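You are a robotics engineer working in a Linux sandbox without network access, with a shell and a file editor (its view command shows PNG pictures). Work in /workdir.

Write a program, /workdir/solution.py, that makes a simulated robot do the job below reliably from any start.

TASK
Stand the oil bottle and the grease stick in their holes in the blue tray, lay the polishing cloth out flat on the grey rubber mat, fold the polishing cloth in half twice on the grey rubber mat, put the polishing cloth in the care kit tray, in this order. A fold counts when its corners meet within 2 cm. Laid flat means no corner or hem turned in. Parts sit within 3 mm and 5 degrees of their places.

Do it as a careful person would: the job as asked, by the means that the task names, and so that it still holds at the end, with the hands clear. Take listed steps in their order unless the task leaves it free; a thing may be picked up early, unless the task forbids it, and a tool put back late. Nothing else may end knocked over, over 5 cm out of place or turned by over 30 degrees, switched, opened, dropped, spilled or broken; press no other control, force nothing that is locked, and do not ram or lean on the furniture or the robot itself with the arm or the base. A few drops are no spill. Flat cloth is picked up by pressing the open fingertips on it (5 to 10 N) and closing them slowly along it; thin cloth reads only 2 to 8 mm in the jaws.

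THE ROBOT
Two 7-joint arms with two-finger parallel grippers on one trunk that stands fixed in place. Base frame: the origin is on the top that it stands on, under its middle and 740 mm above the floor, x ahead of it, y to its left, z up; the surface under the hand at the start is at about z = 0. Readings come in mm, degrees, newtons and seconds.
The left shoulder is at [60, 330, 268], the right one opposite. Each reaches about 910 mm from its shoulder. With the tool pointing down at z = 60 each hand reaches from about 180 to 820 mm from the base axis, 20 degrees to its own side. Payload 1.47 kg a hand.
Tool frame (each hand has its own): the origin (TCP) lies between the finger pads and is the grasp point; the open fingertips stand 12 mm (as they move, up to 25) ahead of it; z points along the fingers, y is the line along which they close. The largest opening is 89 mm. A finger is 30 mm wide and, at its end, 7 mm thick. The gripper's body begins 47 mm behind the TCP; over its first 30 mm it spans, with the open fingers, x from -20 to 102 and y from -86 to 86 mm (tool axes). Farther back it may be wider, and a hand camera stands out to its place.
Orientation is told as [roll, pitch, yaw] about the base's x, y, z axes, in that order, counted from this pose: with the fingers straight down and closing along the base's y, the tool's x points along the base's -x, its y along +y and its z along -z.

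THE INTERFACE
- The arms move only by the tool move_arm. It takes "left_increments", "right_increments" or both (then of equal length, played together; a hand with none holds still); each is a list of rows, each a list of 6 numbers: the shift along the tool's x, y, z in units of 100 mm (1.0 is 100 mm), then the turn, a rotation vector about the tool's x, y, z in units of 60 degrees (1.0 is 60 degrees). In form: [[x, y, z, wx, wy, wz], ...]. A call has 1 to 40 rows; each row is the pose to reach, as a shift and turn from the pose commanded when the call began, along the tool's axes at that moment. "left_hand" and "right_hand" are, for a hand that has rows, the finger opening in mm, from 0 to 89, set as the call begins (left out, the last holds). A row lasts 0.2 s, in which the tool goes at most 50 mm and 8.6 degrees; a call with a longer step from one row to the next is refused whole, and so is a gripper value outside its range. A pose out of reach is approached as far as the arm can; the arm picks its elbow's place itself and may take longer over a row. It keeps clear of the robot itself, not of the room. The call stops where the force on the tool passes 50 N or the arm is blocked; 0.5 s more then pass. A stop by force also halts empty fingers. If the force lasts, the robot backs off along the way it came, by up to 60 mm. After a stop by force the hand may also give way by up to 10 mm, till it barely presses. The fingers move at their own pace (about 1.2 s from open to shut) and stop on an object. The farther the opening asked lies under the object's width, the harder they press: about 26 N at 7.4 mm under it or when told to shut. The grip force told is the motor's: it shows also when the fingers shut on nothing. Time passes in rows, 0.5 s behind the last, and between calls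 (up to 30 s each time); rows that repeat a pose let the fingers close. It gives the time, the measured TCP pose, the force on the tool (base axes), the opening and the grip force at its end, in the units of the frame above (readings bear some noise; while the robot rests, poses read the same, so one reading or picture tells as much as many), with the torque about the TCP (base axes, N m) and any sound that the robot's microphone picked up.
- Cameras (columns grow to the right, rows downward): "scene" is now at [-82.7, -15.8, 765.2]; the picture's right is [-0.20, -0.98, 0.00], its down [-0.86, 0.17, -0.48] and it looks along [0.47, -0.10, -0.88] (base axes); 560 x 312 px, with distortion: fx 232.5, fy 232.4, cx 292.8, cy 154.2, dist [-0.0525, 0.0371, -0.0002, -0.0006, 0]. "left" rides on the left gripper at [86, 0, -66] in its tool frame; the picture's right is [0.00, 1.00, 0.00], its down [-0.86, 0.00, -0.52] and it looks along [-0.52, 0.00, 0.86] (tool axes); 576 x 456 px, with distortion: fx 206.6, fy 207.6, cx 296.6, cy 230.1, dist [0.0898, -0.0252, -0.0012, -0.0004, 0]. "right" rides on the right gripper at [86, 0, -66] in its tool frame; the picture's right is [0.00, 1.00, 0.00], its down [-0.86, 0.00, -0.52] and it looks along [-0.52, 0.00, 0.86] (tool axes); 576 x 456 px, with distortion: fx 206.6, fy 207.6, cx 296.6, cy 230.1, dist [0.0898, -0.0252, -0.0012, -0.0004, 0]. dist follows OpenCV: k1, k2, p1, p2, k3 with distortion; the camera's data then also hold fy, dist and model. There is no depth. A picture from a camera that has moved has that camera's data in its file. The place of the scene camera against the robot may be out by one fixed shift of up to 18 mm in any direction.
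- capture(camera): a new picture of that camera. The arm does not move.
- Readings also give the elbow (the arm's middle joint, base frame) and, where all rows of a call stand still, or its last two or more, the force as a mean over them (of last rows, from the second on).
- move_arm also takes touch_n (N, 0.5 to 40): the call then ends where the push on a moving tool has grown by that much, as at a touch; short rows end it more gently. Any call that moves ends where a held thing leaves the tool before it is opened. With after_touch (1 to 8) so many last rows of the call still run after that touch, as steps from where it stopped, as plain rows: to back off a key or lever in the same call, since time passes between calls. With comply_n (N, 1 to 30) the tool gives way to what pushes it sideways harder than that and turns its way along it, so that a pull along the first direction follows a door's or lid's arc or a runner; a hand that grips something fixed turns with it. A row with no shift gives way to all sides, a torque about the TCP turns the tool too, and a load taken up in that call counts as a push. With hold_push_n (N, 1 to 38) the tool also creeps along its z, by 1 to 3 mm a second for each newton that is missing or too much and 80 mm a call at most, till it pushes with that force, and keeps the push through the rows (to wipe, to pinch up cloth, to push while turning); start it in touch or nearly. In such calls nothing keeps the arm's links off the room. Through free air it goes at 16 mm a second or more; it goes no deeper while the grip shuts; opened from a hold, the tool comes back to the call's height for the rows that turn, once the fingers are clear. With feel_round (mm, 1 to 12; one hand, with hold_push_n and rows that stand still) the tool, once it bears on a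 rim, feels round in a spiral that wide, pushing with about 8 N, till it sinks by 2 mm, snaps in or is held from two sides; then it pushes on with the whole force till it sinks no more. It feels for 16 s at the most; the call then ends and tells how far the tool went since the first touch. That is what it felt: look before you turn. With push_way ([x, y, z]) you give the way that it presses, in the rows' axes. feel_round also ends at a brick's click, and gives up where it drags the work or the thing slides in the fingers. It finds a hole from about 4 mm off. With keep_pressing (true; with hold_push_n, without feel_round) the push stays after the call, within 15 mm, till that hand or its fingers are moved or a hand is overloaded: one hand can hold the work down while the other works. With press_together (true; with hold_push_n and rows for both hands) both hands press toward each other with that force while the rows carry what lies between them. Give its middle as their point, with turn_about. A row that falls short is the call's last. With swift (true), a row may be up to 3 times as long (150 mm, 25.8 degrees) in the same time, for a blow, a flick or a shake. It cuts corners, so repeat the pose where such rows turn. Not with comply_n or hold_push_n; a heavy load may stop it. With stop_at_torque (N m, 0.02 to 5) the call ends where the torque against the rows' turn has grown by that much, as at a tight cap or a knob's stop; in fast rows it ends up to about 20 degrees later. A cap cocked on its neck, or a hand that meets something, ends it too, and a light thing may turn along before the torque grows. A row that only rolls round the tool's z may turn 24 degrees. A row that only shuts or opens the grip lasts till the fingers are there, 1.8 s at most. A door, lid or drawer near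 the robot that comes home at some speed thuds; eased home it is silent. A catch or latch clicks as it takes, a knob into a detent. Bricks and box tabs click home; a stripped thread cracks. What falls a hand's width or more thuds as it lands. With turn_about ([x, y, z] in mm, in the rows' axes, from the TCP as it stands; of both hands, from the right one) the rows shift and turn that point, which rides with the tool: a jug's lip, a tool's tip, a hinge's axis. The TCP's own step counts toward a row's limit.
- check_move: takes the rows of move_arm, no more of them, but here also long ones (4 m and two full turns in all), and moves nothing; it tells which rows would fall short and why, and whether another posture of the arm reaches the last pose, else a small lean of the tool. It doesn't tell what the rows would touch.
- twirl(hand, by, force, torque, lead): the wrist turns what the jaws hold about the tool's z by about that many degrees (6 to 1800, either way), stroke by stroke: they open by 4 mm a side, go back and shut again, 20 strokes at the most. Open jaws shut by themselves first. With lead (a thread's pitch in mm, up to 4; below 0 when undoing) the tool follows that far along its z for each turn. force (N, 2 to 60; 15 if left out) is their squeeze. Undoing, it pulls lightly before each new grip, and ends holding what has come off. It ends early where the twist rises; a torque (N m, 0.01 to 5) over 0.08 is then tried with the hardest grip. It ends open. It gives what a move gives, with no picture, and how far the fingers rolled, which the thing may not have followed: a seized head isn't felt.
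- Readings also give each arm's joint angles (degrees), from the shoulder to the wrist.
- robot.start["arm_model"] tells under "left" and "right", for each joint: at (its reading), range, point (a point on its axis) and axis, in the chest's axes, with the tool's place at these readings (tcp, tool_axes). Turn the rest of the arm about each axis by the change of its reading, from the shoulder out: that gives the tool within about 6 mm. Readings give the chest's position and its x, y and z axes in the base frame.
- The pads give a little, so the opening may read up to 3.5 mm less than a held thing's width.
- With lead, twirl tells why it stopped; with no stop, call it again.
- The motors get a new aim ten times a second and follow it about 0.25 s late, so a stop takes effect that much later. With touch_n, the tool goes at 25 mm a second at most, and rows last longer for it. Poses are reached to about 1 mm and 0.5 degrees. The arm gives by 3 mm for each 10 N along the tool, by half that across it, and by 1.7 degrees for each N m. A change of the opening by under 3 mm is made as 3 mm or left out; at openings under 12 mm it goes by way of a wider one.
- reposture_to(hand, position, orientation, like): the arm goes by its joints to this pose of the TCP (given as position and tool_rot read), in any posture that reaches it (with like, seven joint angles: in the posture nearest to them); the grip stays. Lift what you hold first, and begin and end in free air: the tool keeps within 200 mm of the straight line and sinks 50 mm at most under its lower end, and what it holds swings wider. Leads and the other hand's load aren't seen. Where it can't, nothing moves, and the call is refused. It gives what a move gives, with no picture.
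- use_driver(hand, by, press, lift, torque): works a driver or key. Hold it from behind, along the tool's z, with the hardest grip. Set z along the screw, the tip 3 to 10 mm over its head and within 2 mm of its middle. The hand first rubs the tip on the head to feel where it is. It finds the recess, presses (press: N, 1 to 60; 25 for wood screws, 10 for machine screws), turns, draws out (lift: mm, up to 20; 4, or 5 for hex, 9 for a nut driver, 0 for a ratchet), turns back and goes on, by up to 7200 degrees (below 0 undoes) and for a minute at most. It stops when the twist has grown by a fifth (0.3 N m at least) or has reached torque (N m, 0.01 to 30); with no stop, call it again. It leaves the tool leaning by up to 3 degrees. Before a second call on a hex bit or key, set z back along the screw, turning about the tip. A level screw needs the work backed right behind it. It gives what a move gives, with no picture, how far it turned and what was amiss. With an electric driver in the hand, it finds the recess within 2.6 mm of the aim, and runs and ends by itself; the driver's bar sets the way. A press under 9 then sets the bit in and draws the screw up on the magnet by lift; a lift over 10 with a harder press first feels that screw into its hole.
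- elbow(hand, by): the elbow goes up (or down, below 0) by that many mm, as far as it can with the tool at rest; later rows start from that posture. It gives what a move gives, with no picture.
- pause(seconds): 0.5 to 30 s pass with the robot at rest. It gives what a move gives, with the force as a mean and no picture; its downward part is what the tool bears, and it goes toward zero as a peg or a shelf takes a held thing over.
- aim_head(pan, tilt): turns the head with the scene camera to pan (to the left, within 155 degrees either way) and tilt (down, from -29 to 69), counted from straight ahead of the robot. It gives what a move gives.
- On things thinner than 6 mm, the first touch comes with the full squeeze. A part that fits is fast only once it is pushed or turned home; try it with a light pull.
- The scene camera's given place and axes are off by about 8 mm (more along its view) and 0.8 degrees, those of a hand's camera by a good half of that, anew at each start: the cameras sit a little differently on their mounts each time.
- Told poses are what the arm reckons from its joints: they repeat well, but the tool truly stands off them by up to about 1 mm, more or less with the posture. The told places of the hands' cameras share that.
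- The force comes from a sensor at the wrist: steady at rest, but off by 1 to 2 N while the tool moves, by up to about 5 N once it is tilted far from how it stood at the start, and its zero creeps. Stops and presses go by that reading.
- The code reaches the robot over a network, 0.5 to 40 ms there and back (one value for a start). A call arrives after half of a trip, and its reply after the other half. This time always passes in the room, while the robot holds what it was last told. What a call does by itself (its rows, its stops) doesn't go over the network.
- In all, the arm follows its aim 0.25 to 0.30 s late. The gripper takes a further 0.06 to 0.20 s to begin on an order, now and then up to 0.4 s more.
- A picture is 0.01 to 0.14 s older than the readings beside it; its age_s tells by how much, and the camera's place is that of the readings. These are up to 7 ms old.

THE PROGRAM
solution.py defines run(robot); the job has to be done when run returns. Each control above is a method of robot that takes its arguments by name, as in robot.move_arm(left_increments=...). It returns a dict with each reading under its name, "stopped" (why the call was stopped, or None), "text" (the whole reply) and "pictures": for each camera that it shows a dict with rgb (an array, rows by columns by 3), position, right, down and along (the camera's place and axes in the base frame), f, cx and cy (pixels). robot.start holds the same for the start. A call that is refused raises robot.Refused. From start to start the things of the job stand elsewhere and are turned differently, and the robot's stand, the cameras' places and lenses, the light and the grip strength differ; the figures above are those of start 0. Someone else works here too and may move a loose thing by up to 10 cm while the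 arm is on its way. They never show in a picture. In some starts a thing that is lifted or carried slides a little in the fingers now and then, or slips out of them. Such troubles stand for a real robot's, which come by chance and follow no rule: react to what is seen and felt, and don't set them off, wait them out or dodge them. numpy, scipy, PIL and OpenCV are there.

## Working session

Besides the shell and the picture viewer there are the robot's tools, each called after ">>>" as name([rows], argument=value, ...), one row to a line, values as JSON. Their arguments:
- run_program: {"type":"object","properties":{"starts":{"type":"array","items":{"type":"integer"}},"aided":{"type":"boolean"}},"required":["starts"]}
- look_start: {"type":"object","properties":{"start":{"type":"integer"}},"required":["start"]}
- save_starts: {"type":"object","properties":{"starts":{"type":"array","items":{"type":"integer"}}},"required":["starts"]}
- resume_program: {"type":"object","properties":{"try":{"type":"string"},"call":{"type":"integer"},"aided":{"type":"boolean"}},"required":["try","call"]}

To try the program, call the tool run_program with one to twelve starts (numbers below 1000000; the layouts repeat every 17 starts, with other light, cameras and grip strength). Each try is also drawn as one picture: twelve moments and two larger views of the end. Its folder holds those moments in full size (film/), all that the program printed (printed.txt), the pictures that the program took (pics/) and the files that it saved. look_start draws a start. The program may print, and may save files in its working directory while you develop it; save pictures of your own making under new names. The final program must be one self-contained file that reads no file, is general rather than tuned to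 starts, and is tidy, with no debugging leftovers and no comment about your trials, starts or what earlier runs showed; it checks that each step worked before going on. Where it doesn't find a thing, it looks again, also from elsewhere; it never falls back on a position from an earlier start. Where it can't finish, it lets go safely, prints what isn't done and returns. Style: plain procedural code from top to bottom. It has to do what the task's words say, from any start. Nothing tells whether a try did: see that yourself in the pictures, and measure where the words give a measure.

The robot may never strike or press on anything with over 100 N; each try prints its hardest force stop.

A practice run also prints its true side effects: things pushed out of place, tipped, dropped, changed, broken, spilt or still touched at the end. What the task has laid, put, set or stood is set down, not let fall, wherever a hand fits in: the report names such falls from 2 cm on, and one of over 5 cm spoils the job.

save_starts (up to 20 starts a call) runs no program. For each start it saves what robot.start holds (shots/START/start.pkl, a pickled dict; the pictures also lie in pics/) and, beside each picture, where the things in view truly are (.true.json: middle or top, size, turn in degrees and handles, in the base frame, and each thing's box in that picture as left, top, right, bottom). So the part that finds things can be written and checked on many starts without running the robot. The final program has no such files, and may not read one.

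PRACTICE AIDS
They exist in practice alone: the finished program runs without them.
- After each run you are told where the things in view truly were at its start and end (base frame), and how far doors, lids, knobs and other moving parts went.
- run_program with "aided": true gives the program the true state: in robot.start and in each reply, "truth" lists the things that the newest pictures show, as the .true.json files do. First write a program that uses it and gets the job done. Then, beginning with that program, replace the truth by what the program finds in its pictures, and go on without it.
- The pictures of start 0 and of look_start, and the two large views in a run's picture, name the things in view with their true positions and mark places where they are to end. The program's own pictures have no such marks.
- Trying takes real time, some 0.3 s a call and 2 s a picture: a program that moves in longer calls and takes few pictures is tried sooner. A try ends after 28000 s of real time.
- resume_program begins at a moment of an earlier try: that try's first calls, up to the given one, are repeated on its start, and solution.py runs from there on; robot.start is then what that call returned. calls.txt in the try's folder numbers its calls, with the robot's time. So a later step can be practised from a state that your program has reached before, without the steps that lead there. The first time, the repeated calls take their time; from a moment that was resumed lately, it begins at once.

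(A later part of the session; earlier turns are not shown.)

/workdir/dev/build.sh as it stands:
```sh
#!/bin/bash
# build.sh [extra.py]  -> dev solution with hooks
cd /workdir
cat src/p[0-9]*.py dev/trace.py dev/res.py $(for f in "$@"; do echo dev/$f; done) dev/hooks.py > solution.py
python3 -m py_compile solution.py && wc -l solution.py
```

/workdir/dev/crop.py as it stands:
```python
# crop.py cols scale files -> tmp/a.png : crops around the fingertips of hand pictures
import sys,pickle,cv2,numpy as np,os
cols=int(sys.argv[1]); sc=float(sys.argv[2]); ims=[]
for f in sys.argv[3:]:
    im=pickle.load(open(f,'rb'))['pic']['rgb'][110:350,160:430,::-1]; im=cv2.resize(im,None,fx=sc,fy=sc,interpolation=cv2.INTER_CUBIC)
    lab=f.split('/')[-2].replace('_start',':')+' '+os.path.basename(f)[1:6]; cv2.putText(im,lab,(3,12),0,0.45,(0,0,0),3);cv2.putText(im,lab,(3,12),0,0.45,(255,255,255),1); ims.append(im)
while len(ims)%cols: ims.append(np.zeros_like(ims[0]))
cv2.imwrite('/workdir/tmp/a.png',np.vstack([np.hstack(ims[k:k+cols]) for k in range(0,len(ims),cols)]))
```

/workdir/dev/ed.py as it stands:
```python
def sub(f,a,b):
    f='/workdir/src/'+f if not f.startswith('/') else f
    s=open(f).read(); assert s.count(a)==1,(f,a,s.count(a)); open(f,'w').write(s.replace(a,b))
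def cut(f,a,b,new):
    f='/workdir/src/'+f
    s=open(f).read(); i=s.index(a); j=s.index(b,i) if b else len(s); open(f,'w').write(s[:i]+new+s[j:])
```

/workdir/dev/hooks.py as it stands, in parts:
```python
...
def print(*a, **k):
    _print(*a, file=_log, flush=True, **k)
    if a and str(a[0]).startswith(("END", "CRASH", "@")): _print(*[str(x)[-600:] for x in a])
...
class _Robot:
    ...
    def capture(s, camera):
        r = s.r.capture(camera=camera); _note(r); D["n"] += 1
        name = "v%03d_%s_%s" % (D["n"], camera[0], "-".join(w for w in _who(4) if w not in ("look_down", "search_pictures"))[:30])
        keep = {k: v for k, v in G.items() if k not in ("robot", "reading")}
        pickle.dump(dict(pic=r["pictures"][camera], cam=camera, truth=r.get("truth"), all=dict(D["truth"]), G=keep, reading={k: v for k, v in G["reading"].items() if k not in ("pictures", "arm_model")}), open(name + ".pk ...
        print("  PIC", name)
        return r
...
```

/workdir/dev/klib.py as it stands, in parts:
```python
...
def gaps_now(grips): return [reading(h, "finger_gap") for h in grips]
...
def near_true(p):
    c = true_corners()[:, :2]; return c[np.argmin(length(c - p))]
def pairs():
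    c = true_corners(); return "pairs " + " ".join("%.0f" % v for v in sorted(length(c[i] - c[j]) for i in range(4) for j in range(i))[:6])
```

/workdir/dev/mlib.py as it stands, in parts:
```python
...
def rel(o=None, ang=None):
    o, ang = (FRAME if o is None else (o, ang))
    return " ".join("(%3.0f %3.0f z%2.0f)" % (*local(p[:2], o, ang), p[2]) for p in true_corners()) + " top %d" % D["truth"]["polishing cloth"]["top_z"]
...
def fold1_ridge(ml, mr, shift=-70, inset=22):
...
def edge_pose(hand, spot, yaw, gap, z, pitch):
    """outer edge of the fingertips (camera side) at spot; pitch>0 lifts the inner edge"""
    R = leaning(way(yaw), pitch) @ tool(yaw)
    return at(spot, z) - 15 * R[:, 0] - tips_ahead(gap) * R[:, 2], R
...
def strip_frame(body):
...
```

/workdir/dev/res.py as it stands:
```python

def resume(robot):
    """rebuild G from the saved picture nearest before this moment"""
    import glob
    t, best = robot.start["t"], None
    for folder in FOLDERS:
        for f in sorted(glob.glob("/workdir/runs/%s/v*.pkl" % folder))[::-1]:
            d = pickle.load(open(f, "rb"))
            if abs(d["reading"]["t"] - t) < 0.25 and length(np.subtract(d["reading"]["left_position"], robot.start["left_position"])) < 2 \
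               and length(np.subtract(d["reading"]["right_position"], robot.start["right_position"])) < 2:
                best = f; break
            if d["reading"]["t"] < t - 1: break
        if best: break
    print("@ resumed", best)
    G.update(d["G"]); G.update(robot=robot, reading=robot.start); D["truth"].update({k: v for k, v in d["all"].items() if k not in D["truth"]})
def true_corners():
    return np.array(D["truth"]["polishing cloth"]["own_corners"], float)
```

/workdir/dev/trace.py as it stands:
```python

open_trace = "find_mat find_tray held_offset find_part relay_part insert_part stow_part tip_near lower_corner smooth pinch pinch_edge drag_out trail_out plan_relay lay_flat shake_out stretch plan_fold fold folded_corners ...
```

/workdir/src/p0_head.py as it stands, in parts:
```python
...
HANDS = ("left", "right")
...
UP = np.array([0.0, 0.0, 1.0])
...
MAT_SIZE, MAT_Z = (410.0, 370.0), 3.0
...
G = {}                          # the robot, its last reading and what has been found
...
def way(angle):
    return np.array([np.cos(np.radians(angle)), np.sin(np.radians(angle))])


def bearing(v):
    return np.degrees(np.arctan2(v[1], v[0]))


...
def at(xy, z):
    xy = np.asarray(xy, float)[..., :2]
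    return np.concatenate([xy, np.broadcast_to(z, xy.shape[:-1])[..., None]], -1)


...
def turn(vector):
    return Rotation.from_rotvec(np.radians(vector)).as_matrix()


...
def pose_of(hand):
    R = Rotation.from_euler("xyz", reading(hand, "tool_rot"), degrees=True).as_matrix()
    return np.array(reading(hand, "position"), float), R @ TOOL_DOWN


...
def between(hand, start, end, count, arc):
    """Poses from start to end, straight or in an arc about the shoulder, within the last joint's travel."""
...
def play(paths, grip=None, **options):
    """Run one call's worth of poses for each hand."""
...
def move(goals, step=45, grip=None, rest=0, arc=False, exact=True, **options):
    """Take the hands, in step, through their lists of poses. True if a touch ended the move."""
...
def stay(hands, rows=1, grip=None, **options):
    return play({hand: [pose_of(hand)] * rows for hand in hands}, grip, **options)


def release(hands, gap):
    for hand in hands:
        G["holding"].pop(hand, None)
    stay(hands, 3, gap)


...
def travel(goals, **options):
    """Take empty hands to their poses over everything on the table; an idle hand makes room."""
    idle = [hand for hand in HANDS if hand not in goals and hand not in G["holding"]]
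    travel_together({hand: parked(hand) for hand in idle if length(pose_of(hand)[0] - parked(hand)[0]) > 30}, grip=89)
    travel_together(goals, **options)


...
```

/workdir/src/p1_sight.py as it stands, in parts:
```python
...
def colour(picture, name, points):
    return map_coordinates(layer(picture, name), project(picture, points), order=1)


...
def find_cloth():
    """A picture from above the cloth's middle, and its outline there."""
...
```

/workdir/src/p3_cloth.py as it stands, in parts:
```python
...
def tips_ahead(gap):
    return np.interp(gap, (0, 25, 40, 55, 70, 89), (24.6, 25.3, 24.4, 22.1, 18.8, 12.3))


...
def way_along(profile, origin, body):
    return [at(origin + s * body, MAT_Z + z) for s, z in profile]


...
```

>>> resume_program(try="055_start4", call=155, aided=true)

```text
start 4: the program ran to its end; ended at 327 s after 24 calls; force stops 0; side effects: ck cloth is still touched; picture: runs/056_start4/film.png
truly, at the start (base frame, mm): rail oil bottle middle [424.0, -268.0, 47.0], turned 171.0 degrees; grease stick middle [254.0, -351.0, 32.0], turned 160.0 degrees; polishing cloth middle [185.0, -189.0, 21.0], its own corners [[85.0, -235.0, 1.0], [143.0, -126.0, 1.0], [287.0, -209.0, 1.0], [263.0, -322.0, 1.0]], 32% lying open; grey rubber mat top [491.0, 4.0, 3.0], turned 45.0 degrees; care kit tray top [767.0, 223.0, 4.0], turned 45.0 degrees
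truly, at the end (base frame, mm): rail oil bottle middle [616.0, 278.0, 53.0], turned -119.0 degrees; grease stick middle [712.0, 374.0, 38.0], turned -105.0 degrees; polishing cloth middle [598.0, -55.0, 137.0], its own corners [[618.0, -3.0, 36.0], [649.0, -65.0, 44.0], [604.0, -88.0, 21.0], [609.0, -11.0, 30.0]], 12% lying open; grey rubber mat top [491.0, 4.0, 3.0], turned 45.0 degrees; care kit tray top [767.0, 223.0, 4.0], turned 45.0 degrees; ball bearing middle [428.0, 582.0, 11.0], turned 51.0 degrees; spare bearing bin middle [445.0, 643.0, 35.0], turned 47.0 degrees; ball bearing middle [469.0, 623.0, 11.0], turned 52.0 degrees; ball bearing middle [424.0, 665.0, 11.0], turned 46.0 degrees; ball bearing middle [506.0, 668.0, 11.0], turned 43.0 degrees; ball bearing middle [463.0, 705.0, 11.0], turned 42.0 degrees; care kit tray middle [746.0, 244.0, 15.0], turned 45.0 degrees
@ resumed /workdir/runs/055_start4/v001_l_look_at_cloth-find_cloth.pkl
@ strip [423.1 -62.1] [548.6  54.6] (-171  86 z 5) (163  80 z11) (169  76 z 7) (-166  80 z 4) top 20
@ gap 38 (-170  84 z 5) (162  78 z13) (169  76 z 7) (-166  80 z 4) top 21
@ gap 26 (-170  81 z 5) (161  72 z13) (169  73 z 7) (-166  80 z 4) top 17
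@ gap 13 (-169  74 z 5) (161  65 z12) (168  65 z 7) (-166  76 z 4) top 20
@ gap 0 (-166  71 z 6) (161  60 z12) (168  60 z 7) (-166  74 z 4) top 24
@ [88.7, 2.1]
@ up (-160  67 z 6) (155  57 z13) (167  59 z 8) (-164  70 z 4) top 56
@ up (-150  59 z 6) (144  48 z13) (158  49 z 7) (-156  61 z 4) top 86
@ up (-139  45 z 6) (131  33 z13) (145  34 z 7) (-146  47 z 4) top 115
@ hanging (-27  23 z41) ( 38  -5 z48) ( 20 -46 z25) (-28  10 z36) top 259
CRASH 
         ~~~~^^^^^^^^^^^^^^^
  File "solution.py", line 1673, in run
    move({"right": [pose(at(end + s * body - l * along, z), pitch) for s, l, z, pitch in ((190, 100, 245, -15), (160, 80, 180, -10), (25, 10, 48, 5), (0, 0, 28, 10))]}, step=25, rest=1)
    ~~~~^^^^^^^^^^^^^^^^^^^^^^^^^^^^^^^^^^^^^^^^^^^^^^^^^^^^^^^^^^^^^^^^^^^^^^^^^^^^^^^^^^^^^^^^^^^^^^^^^^^^^^^^^^^^^^^^^^^^^^^^^^^^^^^^^^^^^^^^^^^^^^^^^^^^^^^^^^^^^^^^^^^^^^^^^^^^^^^^^
  File "solution.py", line 270, in move
    raise RuntimeError("the %s hand fell short of its aim" % hand)
RuntimeError: the right hand fell short of its aim

END C [[618,-3,36],[649,-65,44],[604,-88,21],[609,-11,30]] top 255 open 0.12 r [616 278  53] t0 g [712 374  38] t0 real 199
```

```bash
cd /workdir; ls runs/056_start4/*.pkl; python3 dev/crop.py 4 1.3 runs/056_start4/v00[2-6]*.pkl runs/056_start4/v00[89]*.pkl
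```

```text
runs/056_start4/v001_l_look_at_cloth-find_cloth-strip.pkl
runs/056_start4/v002_l_.pkl
runs/056_start4/v003_r_.pkl
runs/056_start4/v004_l_.pkl
runs/056_start4/v005_l_.pkl
runs/056_start4/v006_l_.pkl
runs/056_start4/v007_s_.pkl
runs/056_start4/v008_r_.pkl
```

View /workdir/tmp/a.png

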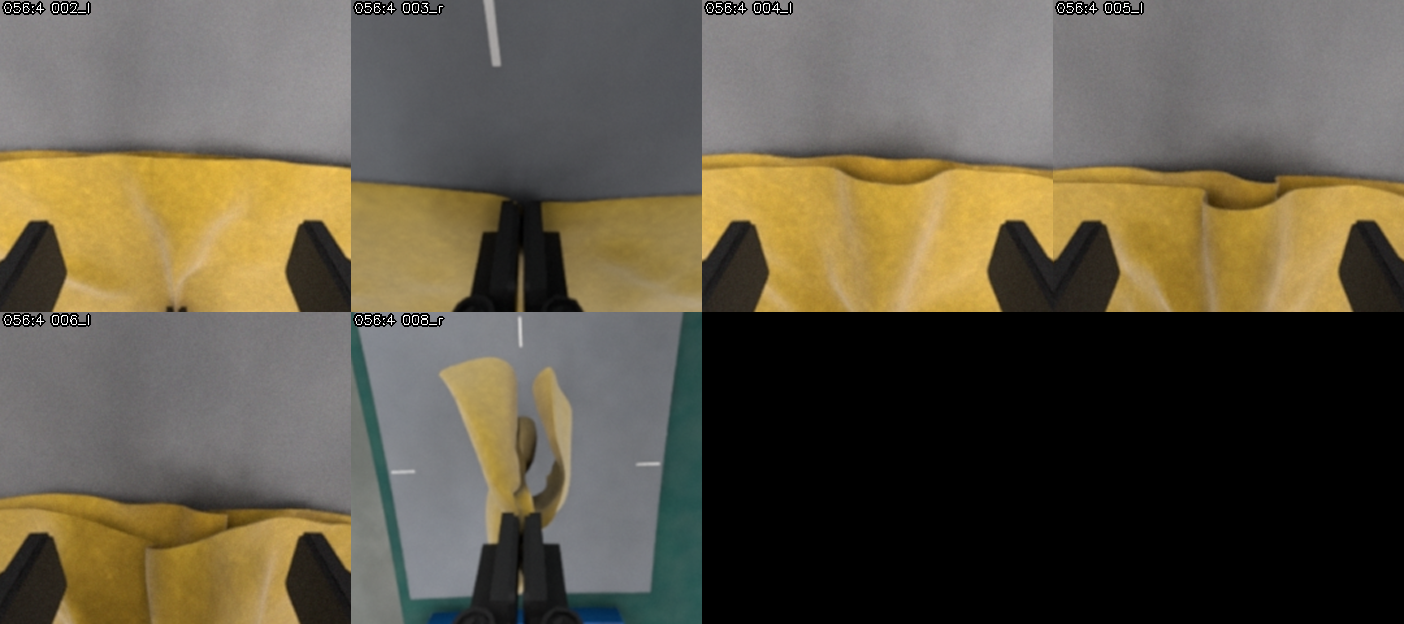

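```bash
cd /workdir
cat >> dev/mlib.py <<'E'
def edge_near(hand, spot, yaw, gap, z):
    """how far inside spot (along yaw) the silhouette's edge lies under each finger"""
    picture = capture(hand); s = np.arange(-25, 25.1, 0.25); out = []
    for side in (-1, 1):
        line = lambda t: at(spot + np.outer(s, way(yaw)) + side * (gap / 2 + 3.5 + t) * way(yaw + 90), z)
        v = np.mean([colour(picture, "yellow", line(t)) for t in (-4, 0, 4)], 0)
        out.append(s[np.argmax(v > 0.5)])
    return np.array(out)
def edge_pinch2(grips, gaps, push):
    """grips: hand -> (spot, yaw, inset, pitch, z)"""
    travel({h: edge_pose(h, g[0], g[1], gaps[0], 40, g[3]) for h, g in grips.items()}, grip=gaps[0], rest=1, exact=False)
    spots = {}
    for h, (spot, yaw, inset, pitch, z) in grips.items():
        off = edge_near(h, spot, yaw, gaps[0], z); print("@ edge", h, off)
        spots[h] = spot + (off.max() + inset) * way(yaw)
    pose = lambda h, gap, z: edge_pose(h, spots[h], grips[h][1], gap, z, grips[h][3])
    move({h: [pose(h, gaps[0], z) for z in (20, 8)] for h in grips}, step=15)
    stay(grips, 5, hold_push_n=push)
    for h in grips: capture(h)
    for before, gap in itertools.pairwise(gaps):
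        z = {h: (pose_of(h)[0] + 15 * pose_of(h)[1][:, 0] + tips_ahead(before) * pose_of(h)[1][:, 2])[2] for h in grips}
        play({h: [pose(h, o, z[h]) for o in ((before + gap) / 2, gap)] for h in grips}, gap, hold_push_n=push)
        print("@ gap", gap, rel())
        if 20 < gap < 30: capture("left")
    for h in grips: G["holding"][h] = 1.0
    print("@ pinched", gaps_now(grips))
    for h in grips: capture(h)
def fold2_margin(O, M, along, facing, pitch=22):
    edge_pinch2({"right": (O, bearing(-along), 2, 12, MAT_Z + 6), "left": (M, bearing(along), 4, pitch, MAT_Z + 1.5)}, (64, 51, 38, 25, 12, 0), 6)
    body = way(facing); start = {h: pose_of(h) for h in HANDS}; mid = (O + M) / 2; end = G["mat"][0] - 70 * body
    def go(points, **k): move({h: [(start[h][0] + at(p[:2] - mid, p[2] - MAT_Z), start[h][1]) for p in points] for h in HANDS}, step=30, **k)
    go([at(mid, 60), at(mid, 170)], rest=2); print("@ hanging", rel()); capture("left"); capture("right")
    go(way_along([(170, 165), (140, 125), (25, 48), (0, 26)], end, body), rest=1); print("@ laid", rel())
    release(HANDS, 45); print("@ FOLD2", rel(), pairs())
    G["cloth"] = G["mat"][0]; find_cloth()
E
cat > dev/m4.py <<'E'
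FOLDERS = ["051_start4"]
def run(robot):
    resume(robot)
    N, R, L, F = [near_true(p) for p in np.array([(265, 12), (496, -232), (506, 247), (732, 4)], float)]
    body = fold1_ridge((N + L) / 2 + 7 * way(45), (R + F) / 2 + 7 * way(45))
    fold2_margin(*strip_frame(body))
E
dev/build.sh klib.py mlib.py m4.py
```

```text
1767 solution.py
```

>>> resume_program(try="051_start4", call=139, aided=true)

```text
start 4: the program ran to its end; ended at 322 s after 35 calls; force stops 0; side effects: ck cloth is still touched; picture: runs/057_start4/film.png
truly, at the start (base frame, mm): rail oil bottle middle [424.0, -268.0, 47.0], turned 171.0 degrees; grease stick middle [254.0, -351.0, 32.0], turned 160.0 degrees; polishing cloth middle [185.0, -189.0, 21.0], its own corners [[85.0, -235.0, 1.0], [143.0, -126.0, 1.0], [287.0, -209.0, 1.0], [263.0, -322.0, 1.0]], 32% lying open; grey rubber mat top [491.0, 4.0, 3.0], turned 45.0 degrees; care kit tray top [767.0, 223.0, 4.0], turned 45.0 degrees
truly, at the end (base frame, mm): rail oil bottle middle [616.0, 278.0, 53.0], turned -119.0 degrees; grease stick middle [712.0, 374.0, 38.0], turned -105.0 degrees; polishing cloth middle [501.0, -15.0, 48.0], its own corners [[578.0, 17.0, 6.0], [574.0, -4.0, 14.0], [521.0, -69.0, 4.0], [503.0, -13.0, 4.0]], 15% lying open; grey rubber mat top [491.0, 4.0, 3.0], turned 45.0 degrees; care kit tray top [767.0, 223.0, 4.0], turned 45.0 degrees; care kit tray middle [746.0, 244.0, 15.0], turned 45.0 degrees
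@ resumed /workdir/runs/051_start4/v032_l_look_at_cloth-find_cloth-flatt.pkl
@ FOLD1 ( 63 169 z 5) ( 52 -164 z12) ( 47 -171 z 7) ( 59 165 z 4) top 19 pairs 6 10 329 333 336 340
@ strip [423.5 -60.6] [549.8  52.8] (-171  85 z 5) (162  81 z12) (170  76 z 7) (-166  81 z 4) top 19
@ edge right [12.  10.5]
@ edge left [1.5 0.2]
@ gap 51 (-163  89 z 5) (158  78 z13) (170  75 z 7) (-166  81 z 4) top 25
@ gap 38 (-158  88 z 7) (151  79 z12) (169  73 z 7) (-166  79 z 4) top 28
@ gap 25 (-151  87 z 6) (144  79 z13) (169  69 z 7) (-167  76 z 4) top 33
@ gap 12 (-136  99 z 4) (138  80 z12) (170  68 z 6) (-164  75 z 4) top 27
@ gap 0 (-133 102 z 4) (133  74 z12) (166  59 z 6) (-164  75 z 4) top 28
@ pinched [3.6, 4.4]
@ hanging (  7  83 z31) ( 14  70 z35) ( 63   2 z 7) (-59   9 z 4) top 184
CRASH ody), rest=1); print("@ laid", rel())
    ~~^^^^^^^^^^^^^^^^^^^^^^^^^^^^^^^^^^^^^^^^^^^^^^^^^^^^^^^^^^^^^^^^^^^^^^^^^^^
  File "solution.py", line 1688, in go
    def go(points, **k): move({h: [(start[h][0] + at(p[:2] - mid, p[2] - MAT_Z), start[h][1]) for p in points] for h in HANDS}, step=30, **k)
                         ~~~~^^^^^^^^^^^^^^^^^^^^^^^^^^^^^^^^^^^^^^^^^^^^^^^^^^^^^^^^^^^^^^^^^^^^^^^^^^^^^^^^^^^^^^^^^^^^^^^^^^^^^^^^^^^^^^^^
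  File "solution.py", line 270, in move
    raise RuntimeError("the %s hand fell short of its aim" % hand)
RuntimeError: the left hand fell short of its aim

END C [[578,17,6],[574,-4,14],[521,-69,4],[503,-13,4]] top 100 open 0.15 r [616 278  53] t0 g [712 374  38] t0 real 229
```

```bash
cd /workdir; python3 dev/crop.py 4 1.3 runs/057_start4/v00[2-9]*.pkl runs/057_start4/v01*.pkl
```

```text
(no output)
```

View /workdir/tmp/a.png

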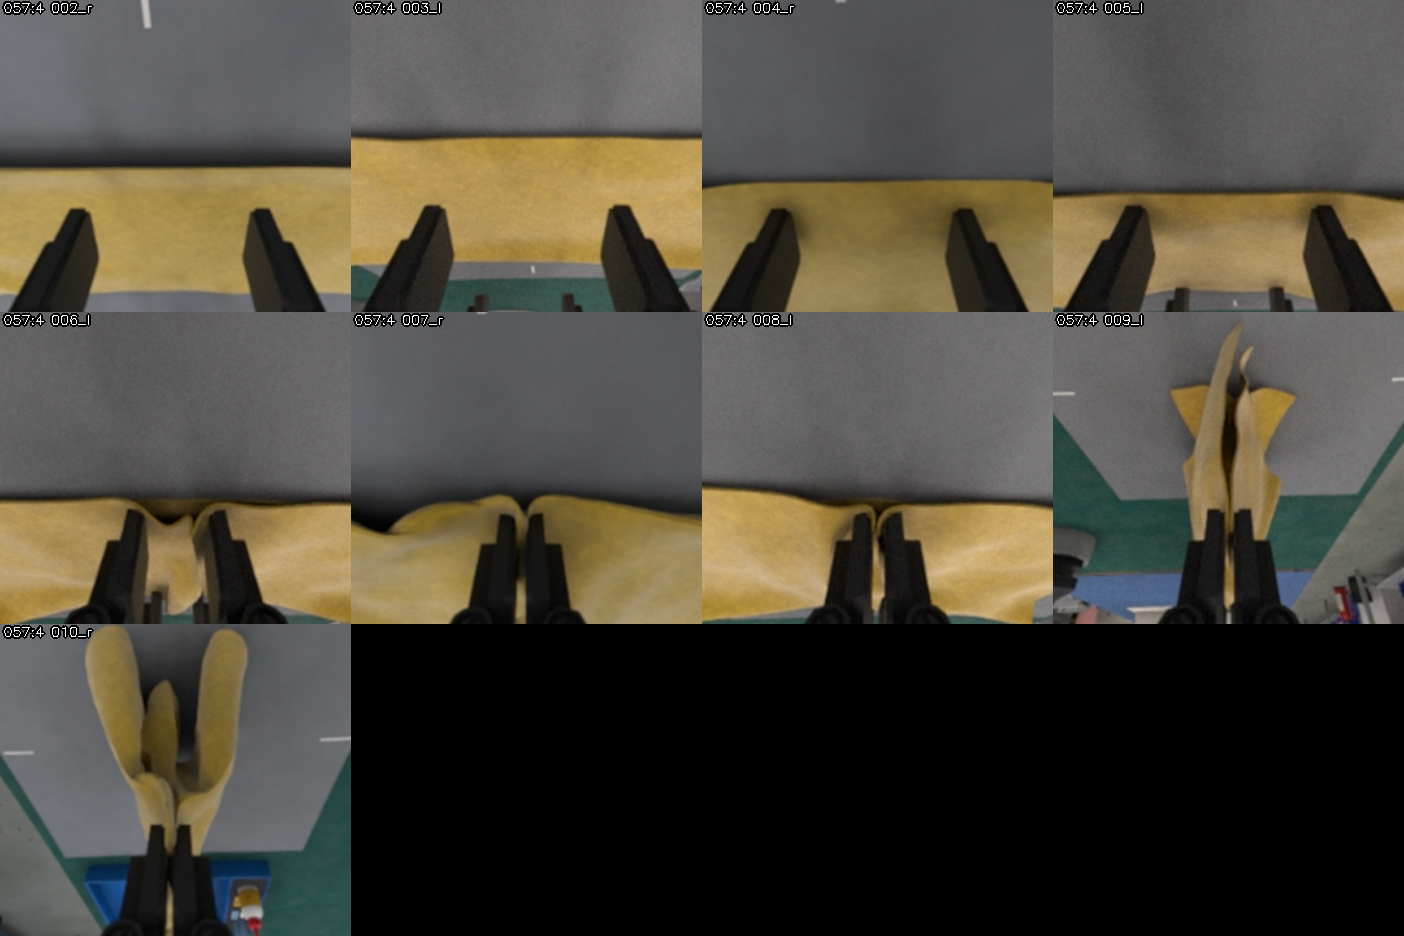

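```bash
cd /workdir
python3 - <<'E'
exec(open('dev/ed.py').read())
s=open('dev/mlib.py').read()
s=s[:s.index('def edge_pinch2')]+'''
def edge_z(h, gap): p, R = pose_of(h); return (p + 15 * R[:, 0] + tips_ahead(gap) * R[:, 2])[2]
def push_back(hand, spot, yaw, gap, pitch, overlap, drag):
    pose = lambda s, z: edge_pose(hand, spot + s * way(yaw), yaw, gap, z, pitch)
    move({hand: [pose(overlap, 20), pose(overlap, 9)]}, step=15)
    stay([hand], 5, hold_push_n=3)
    z = edge_z(hand, gap)
    play({hand: [pose(overlap + drag * t, z) for t in (0.25, 0.5, 0.75, 1, 1)]}, hold_push_n=3)
    capture(hand)
    move({hand: [pose(overlap + drag, 25), pose(0, 40)]}, step=15, rest=1)
    print("@ pushed back", rel())
def edge_close(spots, gaps, push):
    pose = lambda h, gap, z: edge_pose(h, spots[h][0], spots[h][1], gap, z, spots[h][2])
    move({h: [pose(h, gaps[0], z) for z in (20, 8)] for h in spots}, step=15)
    stay(spots, 5, hold_push_n=push)
    for h in spots: capture(h)
    for before, gap in itertools.pairwise(gaps):
        z = {h: edge_z(h, before) for h in spots}
        play({h: [pose(h, o, z[h]) for o in ((before + gap) / 2, gap)] for h in spots}, gap, hold_push_n=push)
        print("@ gap", gap, rel())
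        if 20 < gap < 30: capture("left")
    for h in spots: G["holding"][h] = 1.0
    print("@ pinched", gaps_now(spots))
    for h in spots: capture(h)
def lay_square(O, M, along, facing):
    body = way(facing); start = {h: pose_of(h) for h in HANDS}; mid = (O + M) / 2; end = G["mat"][0] - 110 * body + 50 * along
    def go(points, **k): move({h: [(start[h][0] + at(p[:2] - mid, p[2] - MAT_Z), start[h][1]) for p in points] for h in HANDS}, step=30, exact=False, **k)
    go([at(mid, 60), at(mid, 170)], rest=2); print("@ hanging", rel()); capture("left"); capture("right")
    go(way_along([(170, 165), (140, 125), (25, 48), (0, 26)], end, body), rest=1); print("@ laid", rel())
    release(HANDS, 45); print("@ FOLD2", rel(), pairs())
    G["cloth"] = end + 60 * body; find_cloth()
'''
open('dev/mlib.py','w').write(s)
E
cat > dev/m4.py <<'E'
FOLDERS = ["055_start4"]
def run(robot):
    resume(robot)
    O, M, along, facing = strip_frame(way(45))
    yaw, gap = bearing(along), 64
    travel({"left": edge_pose("left", M, yaw, gap, 40, 22), "right": edge_pose("right", O, yaw + 180, gap, 40, 12)}, grip=gap, rest=1)
    off = edge_near("left", M, yaw, gap, MAT_Z + 2.5); print("@ edge", off)
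    push_back("left", M + off.max() * along, yaw, gap, 22, 8, 18)
    off = edge_near("left", M, yaw, gap, MAT_Z + 1.5); print("@ edge", off)
    edge_close({"left": (M + (off.max() + 3) * along, yaw, 22), "right": (O - 2 * along, yaw + 180, 12)}, (64, 51, 38, 25, 12, 0), 6)
    lay_square(O, M, along, facing)
E
dev/build.sh klib.py mlib.py m4.py
```

```text
1776 solution.py
```

>>> resume_program(try="055_start4", call=155, aided=true)

```text
start 4: the program ran to its end; ended at 330 s after 27 calls; force stops 1, the hardest at 50 N; side effects: ck cloth is still touched; picture: runs/058_start4/film.png
truly, at the start (base frame, mm): rail oil bottle middle [424.0, -268.0, 47.0], turned 171.0 degrees; grease stick middle [254.0, -351.0, 32.0], turned 160.0 degrees; polishing cloth middle [185.0, -189.0, 21.0], its own corners [[85.0, -235.0, 1.0], [143.0, -126.0, 1.0], [287.0, -209.0, 1.0], [263.0, -322.0, 1.0]], 32% lying open; grey rubber mat top [491.0, 4.0, 3.0], turned 45.0 degrees; care kit tray top [767.0, 223.0, 4.0], turned 45.0 degrees
truly, at the end (base frame, mm): rail oil bottle middle [616.0, 278.0, 53.0], turned -119.0 degrees; grease stick middle [712.0, 374.0, 38.0], turned -105.0 degrees; polishing cloth middle [420.0, -20.0, 31.0], its own corners [[502.0, 31.0, 4.0], [454.0, 53.0, 11.0], [527.0, -75.0, 4.0], [411.0, -17.0, 4.0]], 19% lying open; grey rubber mat top [491.0, 4.0, 3.0], turned 45.0 degrees; care kit tray top [767.0, 223.0, 4.0], turned 45.0 degrees; care kit tray middle [746.0, 244.0, 15.0], turned 45.0 degrees
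@ resumed /workdir/runs/055_start4/v001_l_look_at_cloth-find_cloth.pkl
@ strip [423.  -61.9] [548.4  54.7] (-171  86 z 5) (163  80 z11) (170  76 z 7) (-166  80 z 4) top 20
@ edge [ 0.5 -0.5]
@ pushed back (-167  84 z 5) (160  78 z11) (170  76 z 7) (-166  80 z 4) top 13
@ edge [6.5 5.5]
@ gap 51 (-164  83 z 5) (156  75 z12) (169  74 z 7) (-166  80 z 4) top 17
@ gap 38 (-159  82 z 7) (150  74 z11) (168  71 z 7) (-165  78 z 4) top 21
@ gap 25 (-151  80 z 7) (141  77 z13) (167  68 z 7) (-164  73 z 4) top 24
@ gap 12 (-146  79 z 6) (137  75 z13) (166  64 z 7) (-163  69 z 4) top 26
@ gap 0 (-142  82 z 5) (134  76 z13) (166  62 z 7) (-163  69 z 4) top 29
@ pinched [4.0, 10.8]
@ hanging ( -5  87 z24) ( 30  75 z46) ( 75 -10 z 8) (-64   3 z 4) top 190
CRASH def go(points, **k): move({h: [(start[h][0] + at(p[:2] - mid, p[2] - MAT_Z), start[h][1]) for p in points] for h in HANDS}, step=30, exact=False, **k)
                         ~~~~^^^^^^^^^^^^^^^^^^^^^^^^^^^^^^^^^^^^^^^^^^^^^^^^^^^^^^^^^^^^^^^^^^^^^^^^^^^^^^^^^^^^^^^^^^^^^^^^^^^^^^^^^^^^^^^^^^^^^^^^^^^^^
  File "solution.py", line 265, in move
    raise RuntimeError("the arm was stopped: " + stopped)
RuntimeError: the arm was stopped: stopped in row 6 (right hand): the force on the tool passed its limit at 50 N (the readings are from after the stop); the commanded pose is now the measured one

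END C [[502,31,4],[454,53,11],[527,-75,4],[411,-17,4]] top 90 open 0.19 r [616 278  53] t0 g [712 374  38] t0 real 148
```

```bash
cd /workdir; python3 dev/crop.py 4 1.3 runs/058_start4/v00[2-9]*.pkl runs/058_start4/v01*.pkl
```

```text
(no output)
```

View /workdir/tmp/a.png

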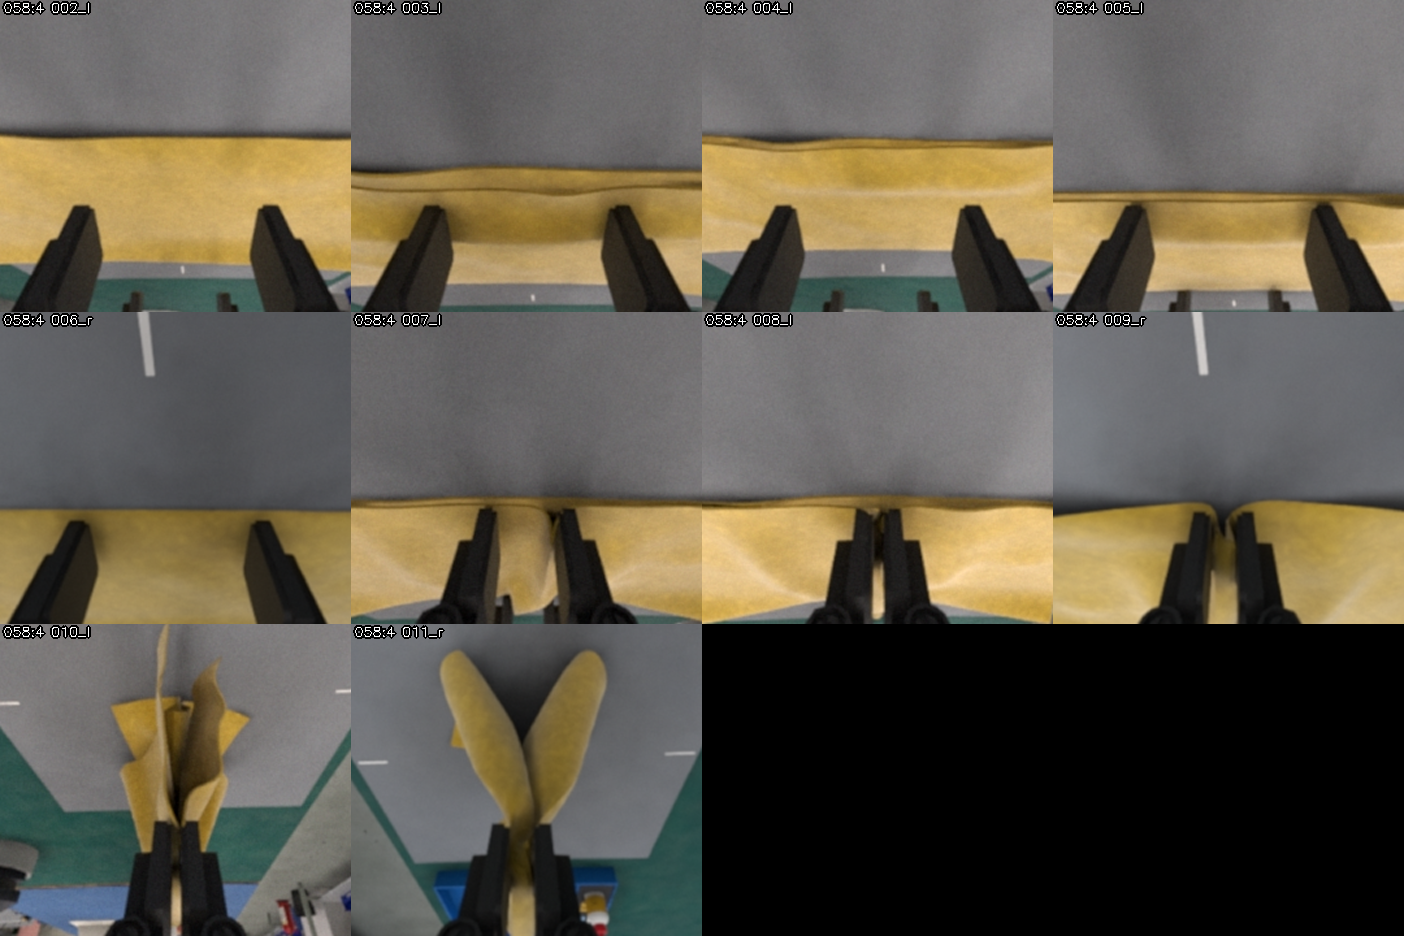

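```bash
cd /workdir; tail -12 runs/058_start4/log.txt | cut -c1-330 | grep -v "^ *[~^]" | head -5; grep "go<" runs/058_start4/log.txt | cut -c1-400; ls runs/058_start4/film; python3 - <<'E'
import cv2,glob,numpy as np
f=sorted(glob.glob('runs/058_start4/film/*'))
ims=[cv2.imread(x) for x in f[-3:]]; print([i.shape for i in ims])
h=500; cv2.imwrite('tmp/a.png',np.hstack([cv2.resize(i,(int(i.shape[1]*h/i.shape[0]),h)) for i in ims[-2:]]))
E
```

```text
  File "solution.py", line 1694, in lay_square
    go(way_along([(170, 165), (140, 125), (25, 48), (0, 26)], end, body), rest=1); print("@ laid", rel())
  File "solution.py", line 1692, in go
    def go(points, **k): move({h: [(start[h][0] + at(p[:2] - mid, p[2] - MAT_Z), start[h][1]) for p in points] for h in HANDS}, step=30, exact=False, **k)
  File "solution.py", line 265, in move
00_297s.png
01_297s.png
02_313s.png
03_313s.png
04_313s.png
05_313s.png
06_330s.png
07_330s.png
08_330s.png
09_330s.png
10_330s.png
11_330s.png
[(400, 640, 3), (400, 640, 3), (400, 640, 3)]
```

View /workdir/tmp/a.png

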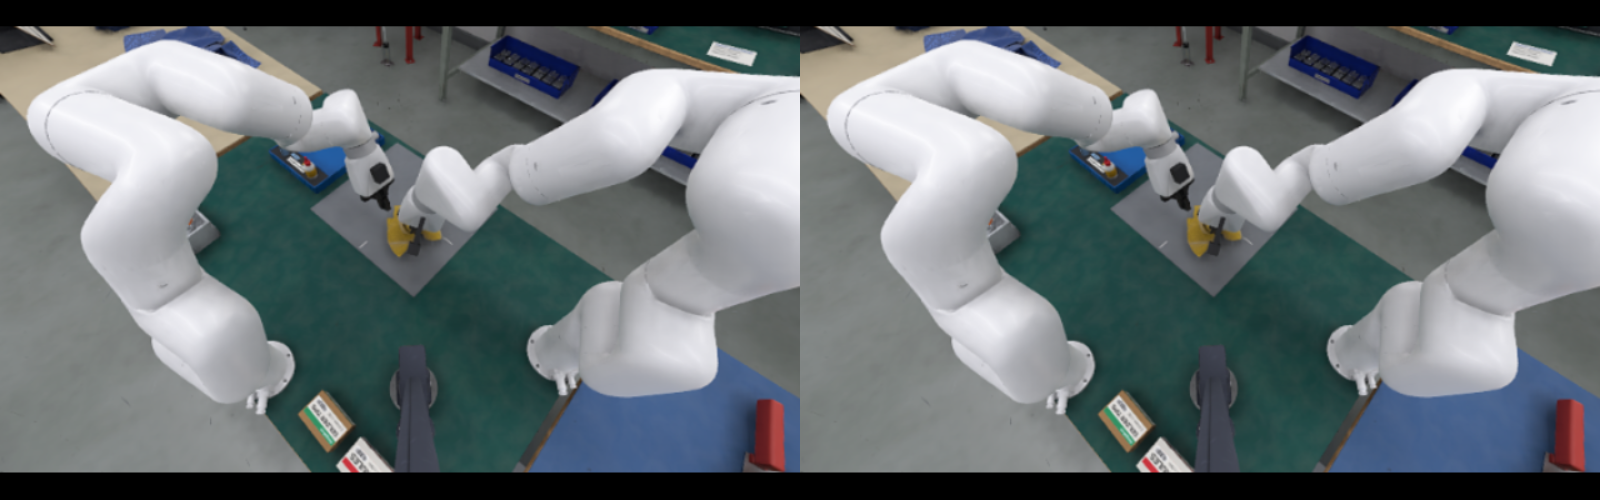

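```bash
cd /workdir; grep -E "^  3(2[0-9]|30)\.|TEXT" runs/058_start4/log.txt | cut -c1-420; grep -E "^  3(1[7-9]|2[0-9]|30)\.|TEXT" runs/057_start4/log.txt | cut -c1-520 | tail -4
```

```text
  320.2 move_arm<go | l [537.9  44.3 197.4] [   0  -22 -138] F[-1 -1  0] g3.6/4 | r [429.7 -54.1 194.1] [  0 -11  43] F[1 0 0] g10.1/28  C [[546,59,24],[561,25,46],[529,-66,8],[444,45,4]] top 190 open 0.15
  328.9 move_arm<go | l [446.2  42.4  95.7] [  -1  -24 -139] F[-30 -19   2] g2.1/28 | r [377.7 -28.4 108.1] [ 16  -1 -44] F[30 18 -2] g6.1/23  C [[513,17,4],[485,38,11],[525,-76,8],[411,-17,4]] top 100 open 0.17
  330.4 move_arm<go | l [450.9  56.4  91. ] [   0  -23 -138] F[-1  2  0] g0.0/23 | r [366.2 -24.7 100.4] [ 13  -8 -16] F[ 0  0 -1] g2.5/14 stopped in row 6 (right hand): the force on the tool passed its limit at 50 N (the reading C [[502,31,4],[454,53,11],[527,-75,4],[411,-17,4]] top 90 open 0.19
  321.7 move_arm<go | l [520.6  48.4  98.5] [  -1  -24 -139] F[-23 -19   1] g3.6/28 | r [447.5 -15.3 109.8] [ 15   1 -52] F[24 18 -1] g3.2/28  C [[578,17,6],[574,-4,14],[521,-69,4],[503,-13,4]] top 100 open 0.15
```

```bash
cd /workdir
python3 - <<'E'
s=open('dev/mlib.py').read()
s=s[:s.index('def lay_square')]+'''
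def lay_square(O, M, along, facing, new_facing=-5):
    start = {h: pose_of(h) for h in HANDS}; mid = at((O + M) / 2, MAT_Z)
    body = way(new_facing); end = G["mat"][0] - 110 * body
    def go(points, turned, **k):
        Rs = [turn(t * UP) for t in turned]
        move({h: [(p + R @ (start[h][0] - mid), R @ start[h][1]) for p, R in zip(points, Rs)] for h in HANDS}, step=30, exact=False, **k)
    go([at(mid, 60), at(mid, 170)], (0, 0), rest=2); print("@ hanging", rel()); capture("left"); capture("right")
    d = new_facing - facing
    go(way_along([(150, 165)], end, body), [d], rest=2)
    go(way_along([(125, 125), (25, 48), (0, 26)], end, body), [d] * 3, rest=1); print("@ laid", rel(end, new_facing))
    release(HANDS, 45); print("@ FOLD2", rel(end, new_facing), pairs())
    G["cloth"] = end + 60 * body; find_cloth()
'''
open('dev/mlib.py','w').write(s)
E
sed -i 's/gap, 22, 8, 18)/gap, 22, 8, 32)/; s/(off.max() + 3)/(off.max() + 4)/' dev/m4.py
dev/build.sh klib.py mlib.py m4.py
```

```text
1782 solution.py
```

>>> resume_program(try="055_start4", call=155, aided=true)

```text
start 4: the program ran to its end; ended at 335 s after 33 calls; force stops 0; side effects: none; picture: runs/059_start4/film.png
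truly, at the start (base frame, mm): rail oil bottle middle [424.0, -268.0, 47.0], turned 171.0 degrees; grease stick middle [254.0, -351.0, 32.0], turned 160.0 degrees; polishing cloth middle [185.0, -189.0, 21.0], its own corners [[85.0, -235.0, 1.0], [143.0, -126.0, 1.0], [287.0, -209.0, 1.0], [263.0, -322.0, 1.0]], 32% lying open; grey rubber mat top [491.0, 4.0, 3.0], turned 45.0 degrees; care kit tray top [767.0, 223.0, 4.0], turned 45.0 degrees
truly, at the end (base frame, mm): rail oil bottle middle [616.0, 278.0, 53.0], turned -119.0 degrees; grease stick middle [712.0, 374.0, 38.0], turned -105.0 degrees; polishing cloth middle [430.0, 11.0, 9.0], its own corners [[498.0, 91.0, 4.0], [512.0, 81.0, 14.0], [520.0, 84.0, 8.0], [508.0, 90.0, 8.0]], 27% lying open; grey rubber mat top [491.0, 4.0, 3.0], turned 45.0 degrees; care kit tray top [767.0, 223.0, 4.0], turned 45.0 degrees
@ resumed /workdir/runs/055_start4/v001_l_look_at_cloth-find_cloth.pkl
@ strip [423.  -61.9] [548.4  54.7] (-171  86 z 5) (163  80 z11) (170  76 z 7) (-166  80 z 4) top 20
@ edge [ 0.8 -0.2]
@ pushed back (-162  82 z 6) (156  75 z12) (170  76 z 7) (-166  80 z 4) top 15
@ edge [7. 4.]
@ gap 51 (-159  84 z 5) (151  74 z11) (165  77 z 6) (-162  81 z 4) top 18
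@ gap 38 (-151  85 z 5) (146  75 z11) (159  77 z 6) (-152  85 z 4) top 30
@ gap 25 (-148  85 z 5) (138  75 z11) (151  77 z 6) (-148  83 z 4) top 37
@ gap 12 (-140  84 z 5) (129  78 z11) (141  80 z 6) (-141  83 z 4) top 42
@ gap 0 (-138  84 z 5) (121  81 z12) (129  86 z 6) (-138  83 z 4) top 41
@ pinched [6.5, 6.1]
@ hanging ( -7  86 z37) ( 15  73 z42) (  5  82 z30) (  1  86 z32) top 201
@ laid (108  87 z 4) (124  79 z15) (131  82 z 8) (119  87 z 8) top 65
@ FOLD2 (109  87 z 4) (124  79 z14) (131  82 z 8) (119  87 z 8) top 40 pairs 10 11 12 13 20 23
END C [[498,91,4],[512,81,14],[520,84,8],[508,90,8]] top 27 open 0.27 r [616 278  53] t0 g [712 374  38] t0 real 153
```

```bash
cd /workdir; python3 dev/crop.py 4 1.3 runs/059_start4/v00[2-9]*.pkl runs/059_start4/v01*.pkl
```

```text
(no output)
```

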